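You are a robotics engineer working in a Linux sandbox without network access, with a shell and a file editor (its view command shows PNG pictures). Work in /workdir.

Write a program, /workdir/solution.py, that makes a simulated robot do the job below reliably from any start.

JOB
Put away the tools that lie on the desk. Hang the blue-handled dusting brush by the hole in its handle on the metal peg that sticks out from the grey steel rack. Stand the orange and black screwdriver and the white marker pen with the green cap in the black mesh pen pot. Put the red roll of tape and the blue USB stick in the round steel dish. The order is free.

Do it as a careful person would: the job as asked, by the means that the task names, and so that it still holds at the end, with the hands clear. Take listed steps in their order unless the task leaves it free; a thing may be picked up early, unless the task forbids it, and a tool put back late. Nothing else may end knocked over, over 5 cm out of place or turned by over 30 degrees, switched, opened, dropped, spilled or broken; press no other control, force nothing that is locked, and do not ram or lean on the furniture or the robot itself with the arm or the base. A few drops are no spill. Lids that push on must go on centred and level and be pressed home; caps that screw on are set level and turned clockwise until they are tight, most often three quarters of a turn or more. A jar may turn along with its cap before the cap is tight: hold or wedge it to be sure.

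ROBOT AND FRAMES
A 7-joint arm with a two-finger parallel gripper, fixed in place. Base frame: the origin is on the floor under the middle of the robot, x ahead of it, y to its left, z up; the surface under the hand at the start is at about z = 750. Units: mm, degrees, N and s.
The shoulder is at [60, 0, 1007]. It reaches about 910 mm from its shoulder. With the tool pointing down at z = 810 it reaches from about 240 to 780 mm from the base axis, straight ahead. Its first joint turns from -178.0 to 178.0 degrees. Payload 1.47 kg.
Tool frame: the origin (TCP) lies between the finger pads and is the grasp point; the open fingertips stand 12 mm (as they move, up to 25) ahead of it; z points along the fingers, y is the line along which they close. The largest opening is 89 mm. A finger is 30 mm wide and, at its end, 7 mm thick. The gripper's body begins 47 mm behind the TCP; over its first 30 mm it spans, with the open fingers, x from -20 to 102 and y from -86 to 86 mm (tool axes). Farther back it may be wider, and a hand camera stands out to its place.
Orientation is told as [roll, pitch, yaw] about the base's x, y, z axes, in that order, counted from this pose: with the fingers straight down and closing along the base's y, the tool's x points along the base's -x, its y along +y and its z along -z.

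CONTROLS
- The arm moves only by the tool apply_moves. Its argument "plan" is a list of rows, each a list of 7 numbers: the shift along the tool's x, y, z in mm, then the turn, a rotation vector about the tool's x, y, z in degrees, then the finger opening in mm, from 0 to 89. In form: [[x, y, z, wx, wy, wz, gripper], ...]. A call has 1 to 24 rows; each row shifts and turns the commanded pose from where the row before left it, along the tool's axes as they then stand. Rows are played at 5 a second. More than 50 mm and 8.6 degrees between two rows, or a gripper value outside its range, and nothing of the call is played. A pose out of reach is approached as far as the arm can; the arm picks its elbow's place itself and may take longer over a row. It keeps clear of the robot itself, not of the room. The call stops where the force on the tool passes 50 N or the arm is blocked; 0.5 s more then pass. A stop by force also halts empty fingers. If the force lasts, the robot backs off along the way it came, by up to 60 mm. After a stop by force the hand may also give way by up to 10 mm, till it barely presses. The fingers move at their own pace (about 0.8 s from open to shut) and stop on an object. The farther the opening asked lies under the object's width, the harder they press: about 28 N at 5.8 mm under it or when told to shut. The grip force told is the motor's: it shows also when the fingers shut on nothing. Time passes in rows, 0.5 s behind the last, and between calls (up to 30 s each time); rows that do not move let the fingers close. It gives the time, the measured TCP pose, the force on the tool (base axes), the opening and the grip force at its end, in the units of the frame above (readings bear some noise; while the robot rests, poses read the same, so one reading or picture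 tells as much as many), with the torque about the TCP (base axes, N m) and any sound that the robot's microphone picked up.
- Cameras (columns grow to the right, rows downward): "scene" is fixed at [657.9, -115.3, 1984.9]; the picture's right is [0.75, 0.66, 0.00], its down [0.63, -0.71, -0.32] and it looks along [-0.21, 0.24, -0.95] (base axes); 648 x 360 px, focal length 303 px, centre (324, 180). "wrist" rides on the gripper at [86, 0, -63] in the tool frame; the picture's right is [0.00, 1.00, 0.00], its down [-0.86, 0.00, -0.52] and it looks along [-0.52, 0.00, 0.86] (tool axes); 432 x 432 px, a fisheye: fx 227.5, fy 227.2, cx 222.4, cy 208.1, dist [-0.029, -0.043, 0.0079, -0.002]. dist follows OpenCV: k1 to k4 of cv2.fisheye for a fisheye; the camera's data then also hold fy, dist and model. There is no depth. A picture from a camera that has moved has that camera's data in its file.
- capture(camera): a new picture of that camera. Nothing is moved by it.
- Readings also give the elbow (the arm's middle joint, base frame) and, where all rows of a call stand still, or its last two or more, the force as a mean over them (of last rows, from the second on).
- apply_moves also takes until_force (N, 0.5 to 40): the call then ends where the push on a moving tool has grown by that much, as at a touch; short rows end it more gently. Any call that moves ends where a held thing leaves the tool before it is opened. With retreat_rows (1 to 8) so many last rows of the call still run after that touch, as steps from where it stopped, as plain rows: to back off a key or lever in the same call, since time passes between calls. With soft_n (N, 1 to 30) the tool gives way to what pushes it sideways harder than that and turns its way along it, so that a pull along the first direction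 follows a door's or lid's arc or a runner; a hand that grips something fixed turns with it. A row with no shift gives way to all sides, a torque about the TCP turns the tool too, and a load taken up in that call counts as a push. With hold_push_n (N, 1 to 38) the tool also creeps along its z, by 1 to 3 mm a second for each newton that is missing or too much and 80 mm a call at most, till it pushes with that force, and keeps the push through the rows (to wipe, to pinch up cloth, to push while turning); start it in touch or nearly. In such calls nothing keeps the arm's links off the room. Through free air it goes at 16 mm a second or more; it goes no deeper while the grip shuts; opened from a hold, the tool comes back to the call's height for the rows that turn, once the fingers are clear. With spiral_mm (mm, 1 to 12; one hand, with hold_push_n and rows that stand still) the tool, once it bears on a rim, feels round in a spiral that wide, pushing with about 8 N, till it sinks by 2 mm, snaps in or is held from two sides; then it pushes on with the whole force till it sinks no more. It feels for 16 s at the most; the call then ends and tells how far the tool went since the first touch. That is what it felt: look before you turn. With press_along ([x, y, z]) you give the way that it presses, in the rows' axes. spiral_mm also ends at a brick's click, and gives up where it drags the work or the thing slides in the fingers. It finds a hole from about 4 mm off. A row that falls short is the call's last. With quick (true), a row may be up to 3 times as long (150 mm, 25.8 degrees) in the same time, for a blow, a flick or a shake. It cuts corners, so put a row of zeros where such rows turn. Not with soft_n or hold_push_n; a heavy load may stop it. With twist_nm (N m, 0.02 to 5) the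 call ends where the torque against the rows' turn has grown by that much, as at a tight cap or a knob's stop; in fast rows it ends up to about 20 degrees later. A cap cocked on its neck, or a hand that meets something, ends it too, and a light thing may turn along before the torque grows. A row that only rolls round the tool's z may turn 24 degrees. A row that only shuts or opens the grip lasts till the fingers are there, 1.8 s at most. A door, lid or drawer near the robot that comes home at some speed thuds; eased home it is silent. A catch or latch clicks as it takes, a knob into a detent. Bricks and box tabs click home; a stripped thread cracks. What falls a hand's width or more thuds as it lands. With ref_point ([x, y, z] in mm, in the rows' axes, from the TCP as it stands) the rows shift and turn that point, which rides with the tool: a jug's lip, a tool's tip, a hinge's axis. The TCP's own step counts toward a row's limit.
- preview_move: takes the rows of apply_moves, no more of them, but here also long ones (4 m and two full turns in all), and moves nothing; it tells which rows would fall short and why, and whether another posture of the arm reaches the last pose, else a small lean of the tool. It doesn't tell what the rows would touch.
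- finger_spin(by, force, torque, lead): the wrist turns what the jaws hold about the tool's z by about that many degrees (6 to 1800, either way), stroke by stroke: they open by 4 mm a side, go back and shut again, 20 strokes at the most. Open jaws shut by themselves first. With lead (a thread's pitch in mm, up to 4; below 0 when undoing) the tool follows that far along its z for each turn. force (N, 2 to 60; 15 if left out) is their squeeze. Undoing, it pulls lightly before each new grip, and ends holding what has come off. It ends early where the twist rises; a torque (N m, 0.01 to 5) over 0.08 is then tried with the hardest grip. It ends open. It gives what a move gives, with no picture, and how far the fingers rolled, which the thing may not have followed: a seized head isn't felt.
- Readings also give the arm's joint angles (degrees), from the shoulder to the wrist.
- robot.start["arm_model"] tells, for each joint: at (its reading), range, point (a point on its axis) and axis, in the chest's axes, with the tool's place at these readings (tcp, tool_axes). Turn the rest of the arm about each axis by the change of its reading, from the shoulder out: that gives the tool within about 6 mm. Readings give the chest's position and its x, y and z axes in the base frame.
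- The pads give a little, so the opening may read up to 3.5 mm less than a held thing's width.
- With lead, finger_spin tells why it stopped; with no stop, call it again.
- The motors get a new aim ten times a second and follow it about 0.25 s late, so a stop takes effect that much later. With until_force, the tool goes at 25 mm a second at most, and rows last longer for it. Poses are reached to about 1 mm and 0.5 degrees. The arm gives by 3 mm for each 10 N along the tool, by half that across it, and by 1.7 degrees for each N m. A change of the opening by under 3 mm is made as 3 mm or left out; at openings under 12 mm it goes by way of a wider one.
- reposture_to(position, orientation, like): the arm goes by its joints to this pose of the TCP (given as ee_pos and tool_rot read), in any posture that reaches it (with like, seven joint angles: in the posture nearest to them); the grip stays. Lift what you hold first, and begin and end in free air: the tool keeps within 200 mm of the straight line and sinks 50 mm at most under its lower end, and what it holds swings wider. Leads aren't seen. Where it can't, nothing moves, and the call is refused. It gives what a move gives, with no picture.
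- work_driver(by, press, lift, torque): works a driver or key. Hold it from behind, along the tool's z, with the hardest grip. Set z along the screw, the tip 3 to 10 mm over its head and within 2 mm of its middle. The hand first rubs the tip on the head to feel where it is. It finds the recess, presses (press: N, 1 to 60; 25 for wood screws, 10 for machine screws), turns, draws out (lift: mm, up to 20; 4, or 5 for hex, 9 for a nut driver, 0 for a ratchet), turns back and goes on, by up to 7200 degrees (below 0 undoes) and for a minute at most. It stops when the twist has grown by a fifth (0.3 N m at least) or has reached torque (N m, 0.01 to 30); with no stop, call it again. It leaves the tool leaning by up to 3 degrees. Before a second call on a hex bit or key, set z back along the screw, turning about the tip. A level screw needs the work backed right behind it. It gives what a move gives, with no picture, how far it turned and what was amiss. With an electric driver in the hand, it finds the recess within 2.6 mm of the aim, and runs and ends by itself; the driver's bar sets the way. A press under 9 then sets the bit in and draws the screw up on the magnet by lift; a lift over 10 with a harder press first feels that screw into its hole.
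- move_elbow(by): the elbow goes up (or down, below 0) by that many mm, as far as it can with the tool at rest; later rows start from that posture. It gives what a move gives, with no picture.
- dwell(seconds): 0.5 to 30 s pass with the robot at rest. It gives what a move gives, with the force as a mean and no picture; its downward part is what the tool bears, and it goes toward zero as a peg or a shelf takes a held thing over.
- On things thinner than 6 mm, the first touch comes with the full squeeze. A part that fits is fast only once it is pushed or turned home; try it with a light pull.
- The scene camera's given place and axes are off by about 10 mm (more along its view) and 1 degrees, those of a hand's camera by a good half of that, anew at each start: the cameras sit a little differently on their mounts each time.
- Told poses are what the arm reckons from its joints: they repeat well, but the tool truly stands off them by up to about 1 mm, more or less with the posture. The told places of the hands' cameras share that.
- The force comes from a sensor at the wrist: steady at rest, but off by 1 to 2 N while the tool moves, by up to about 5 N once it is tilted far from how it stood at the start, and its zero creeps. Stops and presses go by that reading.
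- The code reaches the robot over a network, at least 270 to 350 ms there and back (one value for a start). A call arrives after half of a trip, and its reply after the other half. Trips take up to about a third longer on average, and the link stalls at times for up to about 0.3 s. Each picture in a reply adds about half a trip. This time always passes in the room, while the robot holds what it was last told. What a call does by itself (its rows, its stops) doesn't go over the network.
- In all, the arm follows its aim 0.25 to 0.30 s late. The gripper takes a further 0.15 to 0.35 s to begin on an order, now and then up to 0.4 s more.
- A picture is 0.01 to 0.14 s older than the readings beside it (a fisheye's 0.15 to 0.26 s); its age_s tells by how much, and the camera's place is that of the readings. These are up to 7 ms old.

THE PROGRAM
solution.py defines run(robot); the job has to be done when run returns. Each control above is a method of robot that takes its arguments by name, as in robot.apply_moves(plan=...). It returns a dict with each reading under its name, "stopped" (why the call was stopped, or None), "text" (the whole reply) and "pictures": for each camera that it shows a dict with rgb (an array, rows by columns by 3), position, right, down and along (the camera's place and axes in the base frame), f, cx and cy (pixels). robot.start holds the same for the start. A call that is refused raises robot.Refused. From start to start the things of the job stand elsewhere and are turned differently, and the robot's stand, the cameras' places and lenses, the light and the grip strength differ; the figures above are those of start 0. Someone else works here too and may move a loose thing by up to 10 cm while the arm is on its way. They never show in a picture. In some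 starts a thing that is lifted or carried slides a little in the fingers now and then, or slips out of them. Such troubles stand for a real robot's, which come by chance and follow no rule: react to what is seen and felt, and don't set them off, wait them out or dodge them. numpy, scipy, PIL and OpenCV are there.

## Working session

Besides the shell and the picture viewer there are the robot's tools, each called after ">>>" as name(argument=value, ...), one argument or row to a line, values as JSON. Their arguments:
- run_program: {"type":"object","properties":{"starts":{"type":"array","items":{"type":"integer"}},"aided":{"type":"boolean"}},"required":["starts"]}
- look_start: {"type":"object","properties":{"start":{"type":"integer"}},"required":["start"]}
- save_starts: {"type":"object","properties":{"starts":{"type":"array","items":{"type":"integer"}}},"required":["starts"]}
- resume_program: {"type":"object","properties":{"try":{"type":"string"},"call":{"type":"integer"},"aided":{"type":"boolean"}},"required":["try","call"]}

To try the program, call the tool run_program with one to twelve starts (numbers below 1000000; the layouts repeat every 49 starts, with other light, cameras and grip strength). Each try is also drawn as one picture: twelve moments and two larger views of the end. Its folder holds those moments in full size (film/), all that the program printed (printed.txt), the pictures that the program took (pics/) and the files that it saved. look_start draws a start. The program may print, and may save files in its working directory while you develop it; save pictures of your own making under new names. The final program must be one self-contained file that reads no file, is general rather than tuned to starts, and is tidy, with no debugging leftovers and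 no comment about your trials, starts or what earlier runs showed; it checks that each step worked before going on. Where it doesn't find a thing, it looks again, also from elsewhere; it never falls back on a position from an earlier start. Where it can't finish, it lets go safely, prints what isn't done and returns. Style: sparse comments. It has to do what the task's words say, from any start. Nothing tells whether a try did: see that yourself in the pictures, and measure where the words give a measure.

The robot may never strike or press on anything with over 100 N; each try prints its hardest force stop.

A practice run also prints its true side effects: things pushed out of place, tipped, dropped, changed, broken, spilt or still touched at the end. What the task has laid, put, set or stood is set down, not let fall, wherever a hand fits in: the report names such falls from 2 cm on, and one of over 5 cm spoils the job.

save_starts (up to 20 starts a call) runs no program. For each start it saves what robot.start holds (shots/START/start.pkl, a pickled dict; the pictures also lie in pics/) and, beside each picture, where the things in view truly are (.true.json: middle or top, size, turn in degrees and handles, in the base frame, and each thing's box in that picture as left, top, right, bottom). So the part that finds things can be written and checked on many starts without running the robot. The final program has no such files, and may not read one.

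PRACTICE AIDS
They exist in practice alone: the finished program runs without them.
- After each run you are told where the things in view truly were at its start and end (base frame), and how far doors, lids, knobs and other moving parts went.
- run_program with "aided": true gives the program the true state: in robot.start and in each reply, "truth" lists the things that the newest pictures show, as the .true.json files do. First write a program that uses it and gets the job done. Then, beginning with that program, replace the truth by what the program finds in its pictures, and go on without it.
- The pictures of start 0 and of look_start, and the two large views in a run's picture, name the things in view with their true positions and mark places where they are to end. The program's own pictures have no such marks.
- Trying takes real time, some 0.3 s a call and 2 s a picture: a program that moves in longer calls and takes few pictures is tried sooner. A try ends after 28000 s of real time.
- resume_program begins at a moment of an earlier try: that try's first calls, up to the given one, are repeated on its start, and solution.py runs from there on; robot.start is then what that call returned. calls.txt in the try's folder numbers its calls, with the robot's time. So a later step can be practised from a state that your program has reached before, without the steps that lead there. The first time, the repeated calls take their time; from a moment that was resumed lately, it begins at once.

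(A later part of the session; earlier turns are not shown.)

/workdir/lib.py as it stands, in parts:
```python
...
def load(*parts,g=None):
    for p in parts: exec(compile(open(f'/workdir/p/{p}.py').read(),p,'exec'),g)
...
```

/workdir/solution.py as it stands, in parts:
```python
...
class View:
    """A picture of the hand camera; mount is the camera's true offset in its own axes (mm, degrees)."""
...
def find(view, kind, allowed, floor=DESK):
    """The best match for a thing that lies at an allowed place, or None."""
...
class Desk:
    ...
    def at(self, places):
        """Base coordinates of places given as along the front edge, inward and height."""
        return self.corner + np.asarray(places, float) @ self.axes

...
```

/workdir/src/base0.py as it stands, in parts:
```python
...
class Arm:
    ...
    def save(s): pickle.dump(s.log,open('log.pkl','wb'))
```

View /workdir/runs/038_start2027/film.png

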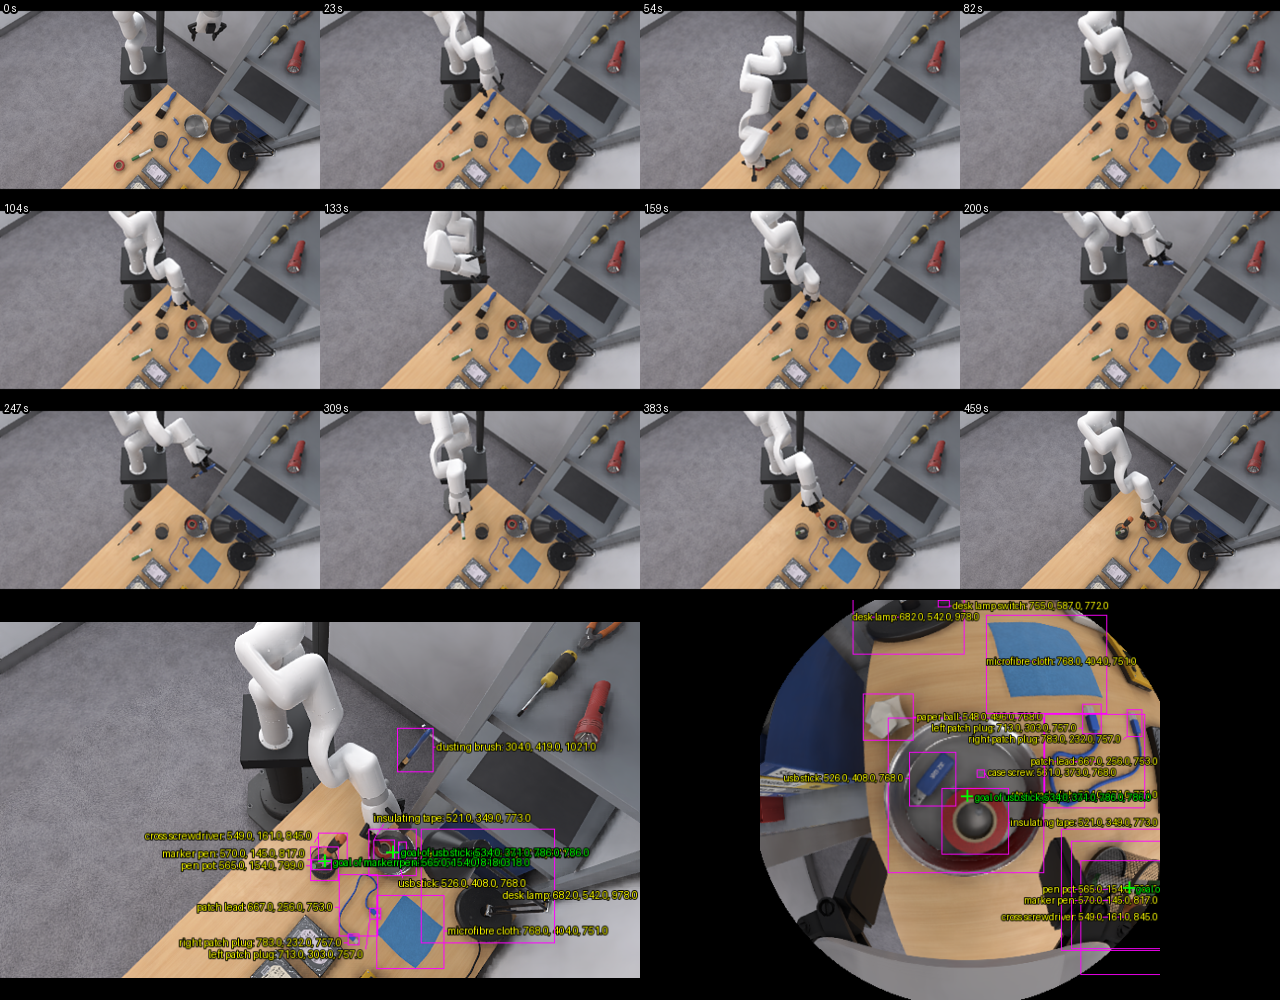

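View /workdir/runs/038_start9137/film.png

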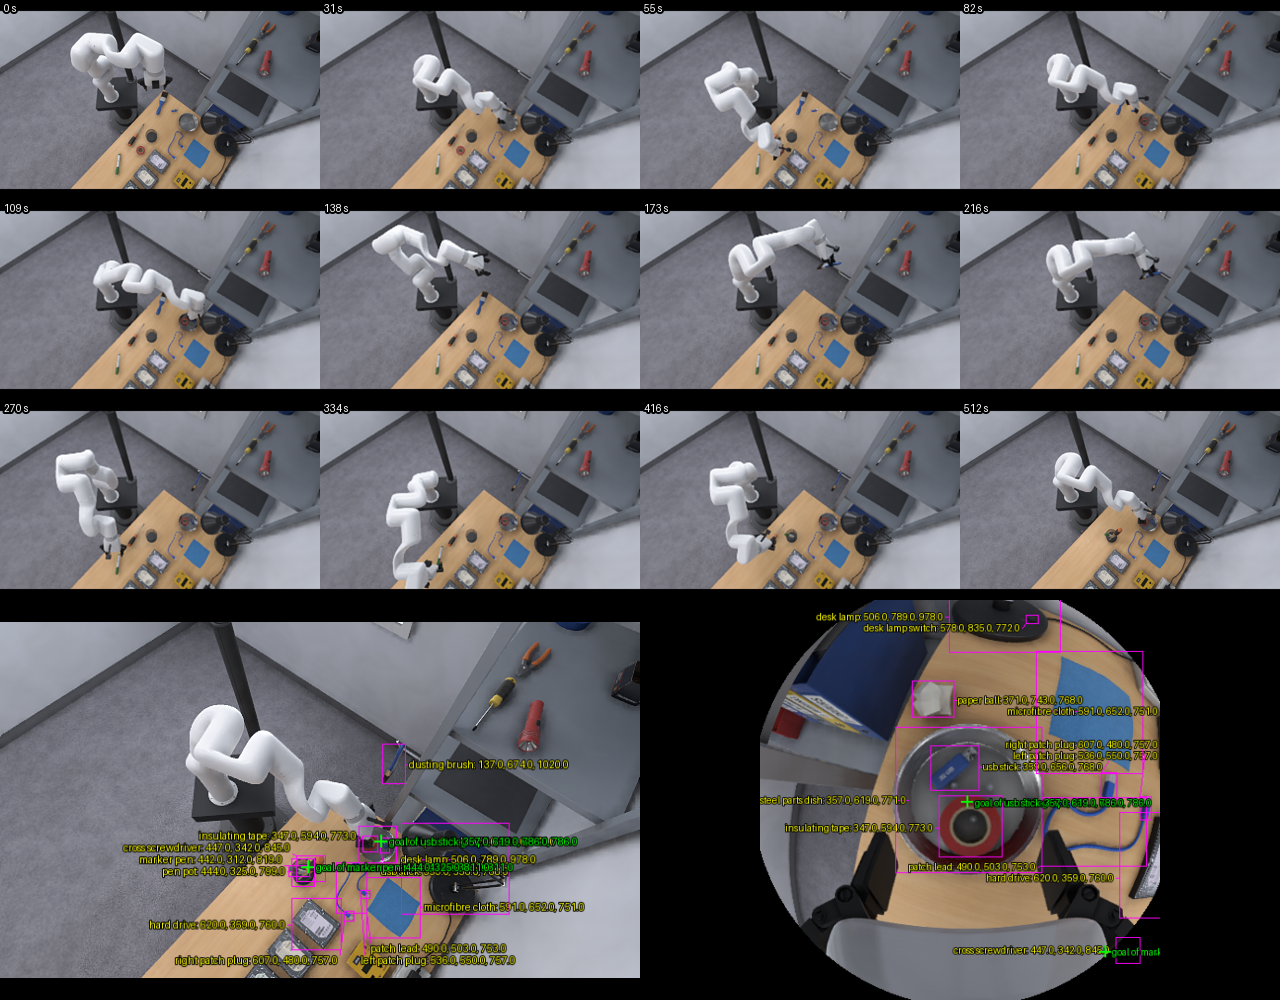

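```bash
cd /workdir; ls runs/038_start2027/film runs/038_start2027/pics; head -30 runs/038_start2027/calls.txt | cut -c1-200; for d in runs/038_*; do echo == $d; cat $d/printed.txt; done; cat runs/038_start2027/pics/$(ls runs/038_start2027/pics | grep json | sed -n 3p)
```

```text
runs/038_start2027/film:
00_0s.png
01_23s.png
02_54s.png
03_82s.png
04_104s.png
05_133s.png
06_159s.png
07_200s.png
08_247s.png
09_309s.png
10_383s.png
11_459s.png

runs/038_start2027/pics:
000_scene.json
000_scene.png
000_wrist.json
000_wrist.png
008_wrist.json
008_wrist.png
012_wrist.json
012_wrist.png
016_wrist.json
016_wrist.png
020_wrist.json
020_wrist.png
025_wrist.json
025_wrist.png
037_wrist.json
037_wrist.png
050_wrist.json
050_wrist.png
055_wrist.json
055_wrist.png
067_wrist.json
067_wrist.png
080_wrist.json
080_wrist.png
084_wrist.json
084_wrist.png
087_wrist.json
087_wrist.png
091_wrist.json
091_wrist.png
097_wrist.json
097_wrist.png
110_wrist.json
110_wrist.png
114_wrist.json
114_wrist.png
118_wrist.json
118_wrist.png
138_wrist.json
138_wrist.png
178_wrist.json
178_wrist.png
184_wrist.json
184_wrist.png
194_wrist.json
194_wrist.png
199_wrist.json
199_wrist.png
203_wrist.json
203_wrist.png
212_wrist.json
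212_wrist.png
217_wrist.json
217_wrist.png
220_wrist.json
220_wrist.png
223_wrist.json
223_wrist.png
228_wrist.json
228_wrist.png
238_wrist.json
238_wrist.png
242_wrist.json
242_wrist.png
251_wrist.json
251_wrist.png
254_wrist.json
254_wrist.png
257_wrist.json
257_wrist.png
261_wrist.json
261_wrist.png
264_wrist.json
264_wrist.png
267_wrist.json
267_wrist.png
270_wrist.json
270_wrist.png
273_wrist.json
273_wrist.png
278_wrist.json
278_wrist.png
281_wrist.json
281_wrist.png
1 5.8 s apply_moves
2 7.3 s apply_moves
3 10.8 s apply_moves
4 12.0 s move_elbow
5 13.3 s dwell
6 13.7 s capture
7 16.8 s apply_moves
8 18.2 s dwell
9 18.6 s capture
10 21.7 s apply_moves
11 23.0 s dwell
12 23.4 s capture
13 34.8 s apply_moves
14 36.1 s dwell
15 36.5 s capture
16 37.8 s preview_move
17 42.2 s apply_moves
18 43.5 s dwell
19 43.9 s capture
20 46.5 s apply_moves
21 48.5 s apply_moves
22 52.3 s apply_moves
23 53.6 s apply_moves
24 55.9 s apply_moves
25 57.8 s apply_moves
26 62.6 s apply_moves
27 64.0 s dwell
28 64.4 s capture
29 65.2 s preview_move
30 67.5 s apply_moves
== runs/038_start1013
== runs/038_start10151
Trouble: something is under the fingers at the brush
== runs/038_start2027
== runs/038_start3041
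== runs/038_start4057
== runs/038_start5077
Trouble: something is under the fingers at the brush
Trouble: stopped in row 5: the held thing left the tool; the commanded pose is now the measured one
== runs/038_start6091
Trouble: the brush is not between the fingers
== runs/038_start7109
== runs/038_start8123
Trouble: the USB stick is not between the fingers
Trouble: stopped in row 8: the held thing left the tool; the commanded pose is now the measured one
Trouble: stopped in row 13: the held thing left the tool; the commanded pose is now the measured one
== runs/038_start9137
Trouble: stopped in row 4: the held thing left the tool; the commanded pose is now the measured one
Trouble: the marker does not reach the pot's floor
{"position": [702.9, -105.9, 1100.7], "right": [-0.1611, -0.9869, 0.0012], "down": [-0.9865, 0.161, -0.03], "along": [0.0295, -0.0061, -0.9995], "f": 227.5, "cx": 222.4, "cy": 208.1, "fy": 227.2, "dist": [-0.029, -0.043, 0.0079, -0.002], "model": "fisheye", "age_s": 0.162}
```

```bash
cd /workdir; cat > potmove.py <<'E'
import sys, json, glob, numpy as np
from PIL import Image
import solution as S
d=sys.argv[1]
class J: pass
for f in sorted(glob.glob(d+'/pics/*_wrist.json')):
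    p=json.load(open(f)); p['rgb']=np.array(Image.open(f[:-4]+'png').convert('RGB'))
    v=S.View(p,89,np.zeros(6))
    c=np.array(eval(sys.argv[2]))
    t=S.find(v,S.POT,lambda q: np.linalg.norm(q[:,:2]-c,axis=1)<150)
    print(f[-14:-11], 'tcp',v.tcp.round(), 'pot', None if t is None else (t.at[:2].round(), round(t.score,2)))
E
python3 potmove.py runs/038_start2027 "(590,150)" | head -16; sed -n 30,62p runs/038_start2027/calls.txt | tr '\n' ';'; echo; echo ---; python3 potmove.py runs/038_start5077 "(630,160)"
```

```text
000 tcp [ 223.  360. 1237.] pot (array([610., 146.]), np.float32(0.26))
008 tcp [ 665. -100. 1001.] pot (array([616., 149.]), np.float32(0.24))
012 tcp [ 513.   59. 1008.] pot (array([619., 150.]), np.float32(0.56))
016 tcp [ 386.  215. 1011.] pot (array([623., 147.]), np.float32(0.4))
020 tcp [503. 348. 882.] pot (array([529., 235.]), np.float32(0.13))
025 tcp [ 748. -107.  867.] pot (array([646.,  37.]), np.float32(0.16))
037 tcp [435. 293. 896.] pot (array([566., 153.]), np.float32(0.3))
050 tcp [502. 346. 882.] pot (array([528., 231.]), np.float32(0.12))
055 tcp [490. 250. 872.] pot (array([567., 154.]), np.float32(0.27))
067 tcp [429. 288. 896.] pot (array([566., 153.]), np.float32(0.32))
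080 tcp [502. 345. 882.] pot (array([529., 232.]), np.float32(0.12))
084 tcp [ 337.  170. 1145.] pot (array([567., 156.]), np.float32(0.13))
087 tcp [ 301.  164. 1225.] pot (array([550., 188.]), np.float32(0.13))
091 tcp [ 281.  214. 1185.] pot (array([616.,  16.]), np.float32(0.11))
097 tcp [336. 221. 869.] pot (array([566., 154.]), np.float32(0.15))
110 tcp [ 221.  384. 1128.] pot (array([573., 153.]), np.float32(0.3))
30 67.5 s apply_moves;31 71.6 s apply_moves;32 73.0 s apply_moves;33 74.5 s apply_moves;34 76.8 s apply_moves;35 79.3 s apply_moves;36 80.8 s apply_moves;37 82.2 s dwell;38 82.6 s capture;39 83.5 s preview_move;40 86.0 s apply_moves;41 87.3 s dwell;42 87.7 s capture;43 91.1 s apply_moves;44 93.0 s apply_moves;45 96.8 s apply_moves;46 98.1 s apply_moves;47 99.6 s apply_moves;48 101.5 s apply_moves;49 103.9 s apply_moves;50 105.3 s dwell;51 105.7 s capture;52 108.2 s preview_move;53 111.3 s apply_moves;54 115.3 s apply_moves;55 116.6 s apply_moves;56 118.2 s apply_moves;57 120.3 s apply_moves;58 123.4 s apply_moves;59 125.5 s apply_moves;60 126.9 s dwell;61 127.3 s capture;62 132.1 s apply_moves;
---
000 tcp [ 357.  156. 1261.] pot (array([618., 153.]), np.float32(0.39))
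009 tcp [ 739.  -45. 1001.] pot (array([587., 158.]), np.float32(0.17))
013 tcp [ 599.  115. 1002.] pot (array([623., 159.]), np.float32(0.57))
017 tcp [ 474.  284. 1004.] pot (array([620., 160.]), np.float32(0.47))
021 tcp [573. 419. 882.] pot (array([620., 337.]), np.float32(0.14))
026 tcp [853.  19. 869.] pot (array([798., 141.]), np.float32(0.09))
038 tcp [512. 367. 891.] pot (array([533., 251.]), np.float32(0.11))
050 tcp [574. 417. 882.] pot (array([607., 284.]), np.float32(0.12))
056 tcp [514. 379. 871.] pot (array([641., 349.]), np.float32(0.1))
068 tcp [512. 367. 891.] pot (array([483., 208.]), np.float32(0.12))
081 tcp [572. 417. 882.] pot (array([605., 284.]), np.float32(0.12))
085 tcp [ 412.  233. 1145.] pot (array([621., 164.]), np.float32(0.16))
088 tcp [ 376.  227. 1224.] pot (array([768.,  92.]), np.float32(0.14))
092 tcp [ 355.  276. 1185.] pot (array([575., 302.]), np.float32(0.12))
097 tcp [513. 189. 872.] pot (array([621., 158.]), np.float32(0.48))
110 tcp [ 738.  -45. 1001.] pot (array([627., 156.]), np.float32(0.15))
114 tcp [ 600.  116. 1002.] pot (array([623., 159.]), np.float32(0.63))
119 tcp [ 474.  284. 1004.] pot (array([620., 161.]), np.float32(0.47))
127 tcp [459. 198. 868.] pot (array([624., 157.]), np.float32(0.13))
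140 tcp [ 289.  459. 1127.] pot (array([618., 163.]), np.float32(0.36))
143 tcp [ 336.  411. 1127.] pot (array([619., 162.]), np.float32(0.4))
148 tcp [ 324.  438. 1117.] pot (array([618., 163.]), np.float32(0.39))
167 tcp [ 336.  450. 1100.] pot (array([618., 164.]), np.float32(0.38))
210 tcp [ 368.  312. 1122.] pot (array([547., 273.]), np.float32(0.13))
215 tcp [691.  40. 871.] pot (array([624., 157.]), np.float32(0.29))
225 tcp [539. 233. 993.] pot (array([622., 159.]), np.float32(0.56))
234 tcp [ 739.  -44. 1002.] pot (array([587., 161.]), np.float32(0.17))
237 tcp [ 599.  116. 1001.] pot (array([623., 158.]), np.float32(0.6))
240 tcp [ 474.  284. 1004.] pot (array([621., 160.]), np.float32(0.5))
244 tcp [ 592.  204. 1032.] pot (array([623., 160.]), np.float32(0.57))
247 tcp [ 619.  105. 1031.] pot (array([623., 159.]), np.float32(0.56))
250 tcp [ 522.   79. 1036.] pot (array([623., 158.]), np.float32(0.51))
253 tcp [ 497.  176. 1036.] pot (array([622., 158.]), np.float32(0.58))
258 tcp [641. 281. 869.] pot (array([621., 158.]), np.float32(0.22))
267 tcp [540. 232. 993.] pot (array([622., 159.]), np.float32(0.56))
273 tcp [ 618.  158. 1001.] pot (array([630., 216.]), np.float32(0.15))
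283 tcp [ 592.  203. 1031.] pot (array([623., 160.]), np.float32(0.54))
287 tcp [ 620.  105. 1032.] pot (array([624., 159.]), np.float32(0.56))
290 tcp [ 523.   80. 1036.] pot (array([624., 160.]), np.float32(0.51))
294 tcp [ 497.  177. 1036.] pot (array([623., 159.]), np.float32(0.5))
299 tcp [672. -68. 870.] pot (array([623., 229.]), np.float32(0.12))
309 tcp [541. 232. 993.] pot (array([622., 160.]), np.float32(0.49))
314 tcp [ 639.  201. 1028.] pot (array([623., 160.]), np.float32(0.25))
323 tcp [ 591.  203. 1032.] pot (array([633., 165.]), np.float32(0.48))
327 tcp [ 630.  110. 1031.] pot (array([634., 164.]), np.float32(0.47))
330 tcp [ 534.   85. 1035.] pot (array([633., 165.]), np.float32(0.46))
333 tcp [ 507.  182. 1035.] pot (array([633., 165.]), np.float32(0.43))
337 tcp [ 602.  210. 1031.] pot (array([633., 166.]), np.float32(0.52))
340 tcp [ 630.  110. 1032.] pot (array([634., 165.]), np.float32(0.48))
343 tcp [ 535.   85. 1035.] pot (array([634., 166.]), np.float32(0.44))
347 tcp [ 508.  182. 1035.] pot (array([632., 165.]), np.float32(0.45))
350 tcp [ 368.  311. 1122.] pot (array([546., 274.]), np.float32(0.13))
353 tcp [574. 420. 882.] pot (array([611., 320.]), np.float32(0.12))
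```

```bash
cd /workdir; python3 - <<'E'
from PIL import Image
import glob
fs=sorted(glob.glob('runs/038_start2027/film/*.png'))[:4]
ims=[Image.open(f).convert('RGB') for f in fs]
print(ims[0].size)
w,h=ims[0].size
box=(int(w*.3),int(h*.4),int(w*.7),h)
c=[i.crop(box) for i in ims]
c=[i.resize((640,int(640*i.height/i.width))) for i in c]
o=Image.new('RGB',(1280,2*c[0].height))
for k,i in enumerate(c): o.paste(i,((k%2)*640,(k//2)*c[0].height))
o.save('chk2027.png')
E
```

```text
(640, 400)
```

View /workdir/chk2027.png

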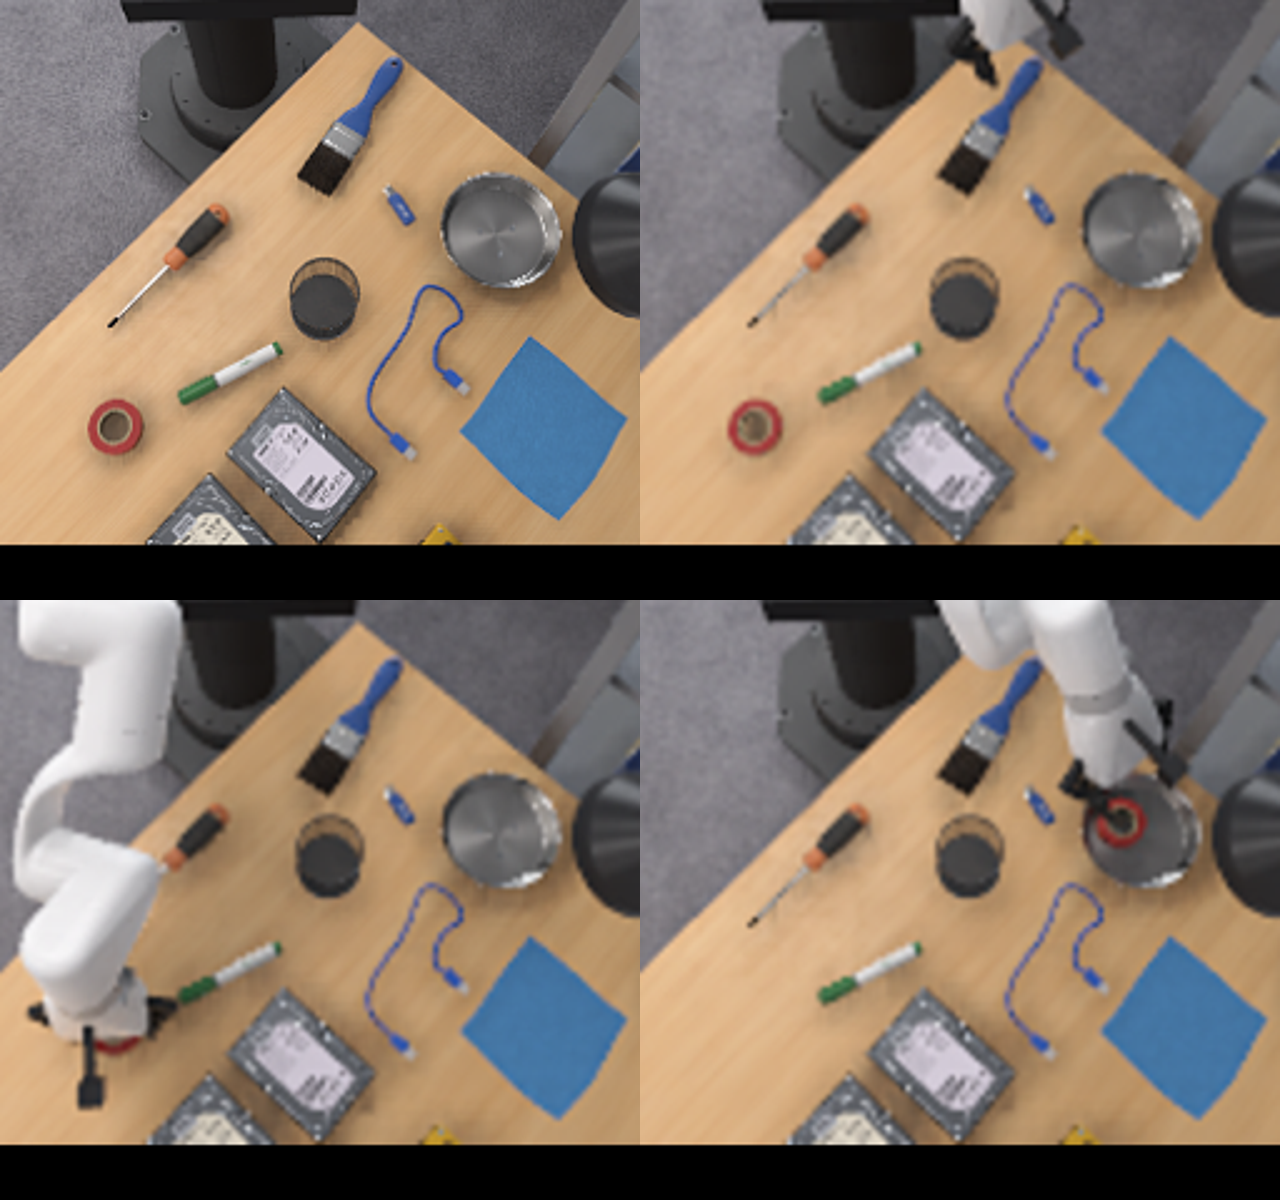

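```bash
cd /workdir; python3 - <<'E'
from PIL import Image, ImageDraw
import glob
starts=[1013,2027,3041,4057,5077,6091,7109,8123,9137,10151]
o=Image.new('RGB',(6*300,5*300))
for k,s in enumerate(starts):
    fs=sorted(glob.glob(f'runs/038_start{s}/pics/*_wrist.png'))[-3:]
    for j,f in enumerate(fs):
        im=Image.open(f).convert('RGB').crop((70,50,370,350))
        ImageDraw.Draw(im).text((4,4),str(s),fill=(255,255,0))
        o.paste(im,(((k%2)*3+j)*300,(k//2)*300))
o.save('ends038.png')
E
cat runs/037_start4*/printed.txt | sed 's/row [0-9]*/row N/' | sort | uniq -c; echo; cat runs/038_start*/printed.txt | sed 's/row [0-9]*/row N/' | sort | uniq -c; md5sum solution.py runs/03[78]_start*/solution.py | cut -c1-32 | sort | uniq -c; grep -nE "open\(|pickle|truth|imwrite|\.save" solution.py
```

```text
      1 Trouble: something is under the fingers at the marker
      4 Trouble: stopped in row N: the held thing left the tool; the commanded pose is now the measured one
      3 Trouble: the marker has slipped out
      1 Trouble: the marker is not between the fingers
      1 Trouble: the tape is not between the fingers

      2 Trouble: something is under the fingers at the brush
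      4 Trouble: stopped in row N: the held thing left the tool; the commanded pose is now the measured one
      1 Trouble: the USB stick is not between the fingers
      1 Trouble: the brush is not between the fingers
      1 Trouble: the marker does not reach the pot's floor
     20 29e571e35ecce59579c848726c2e653a
```

View /workdir/ends038.png

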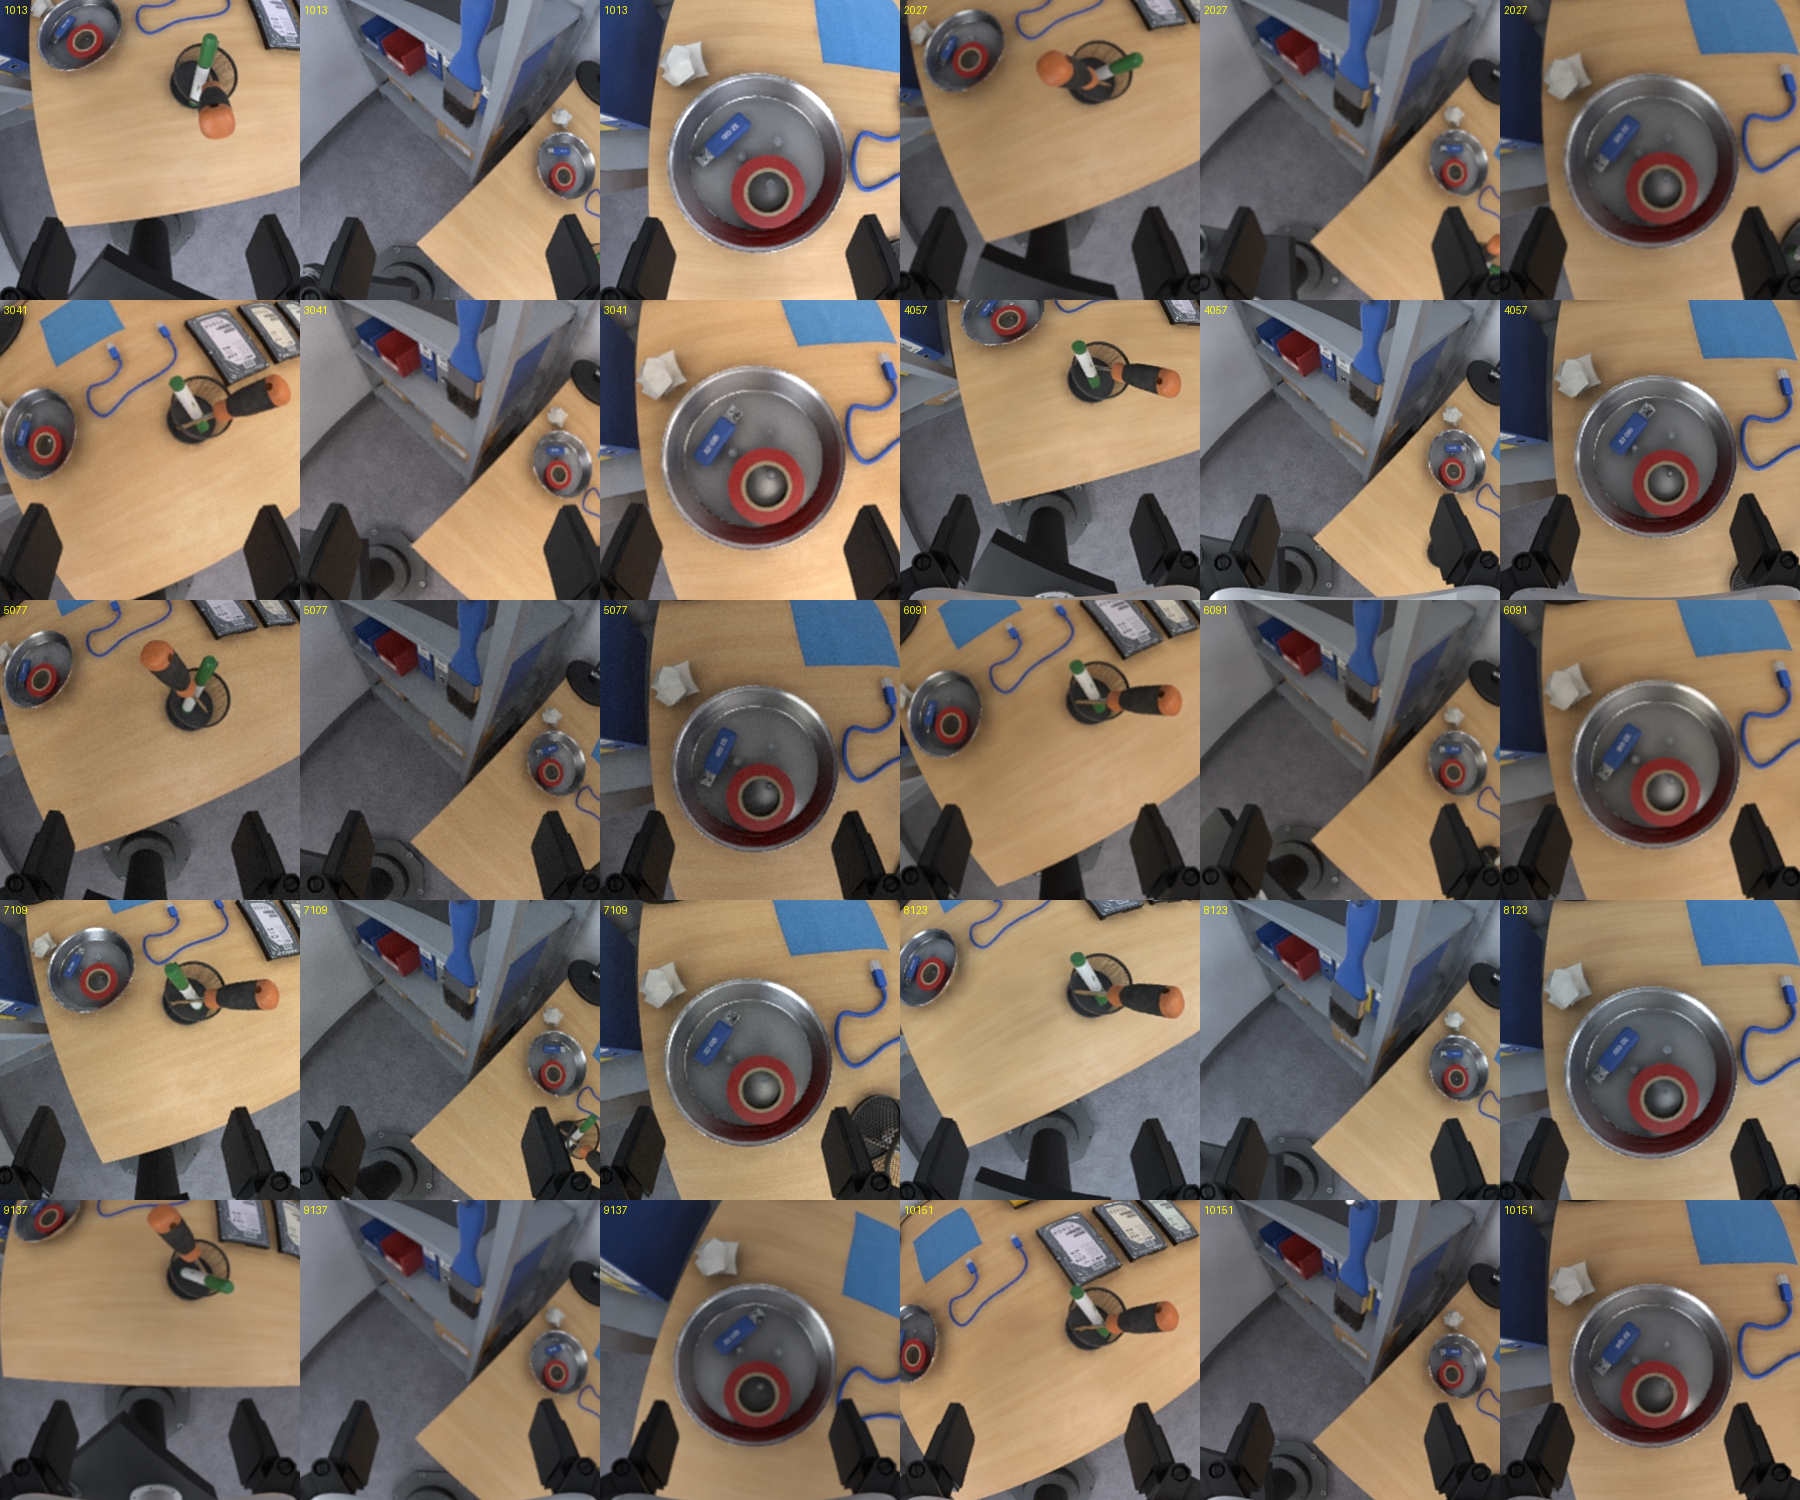

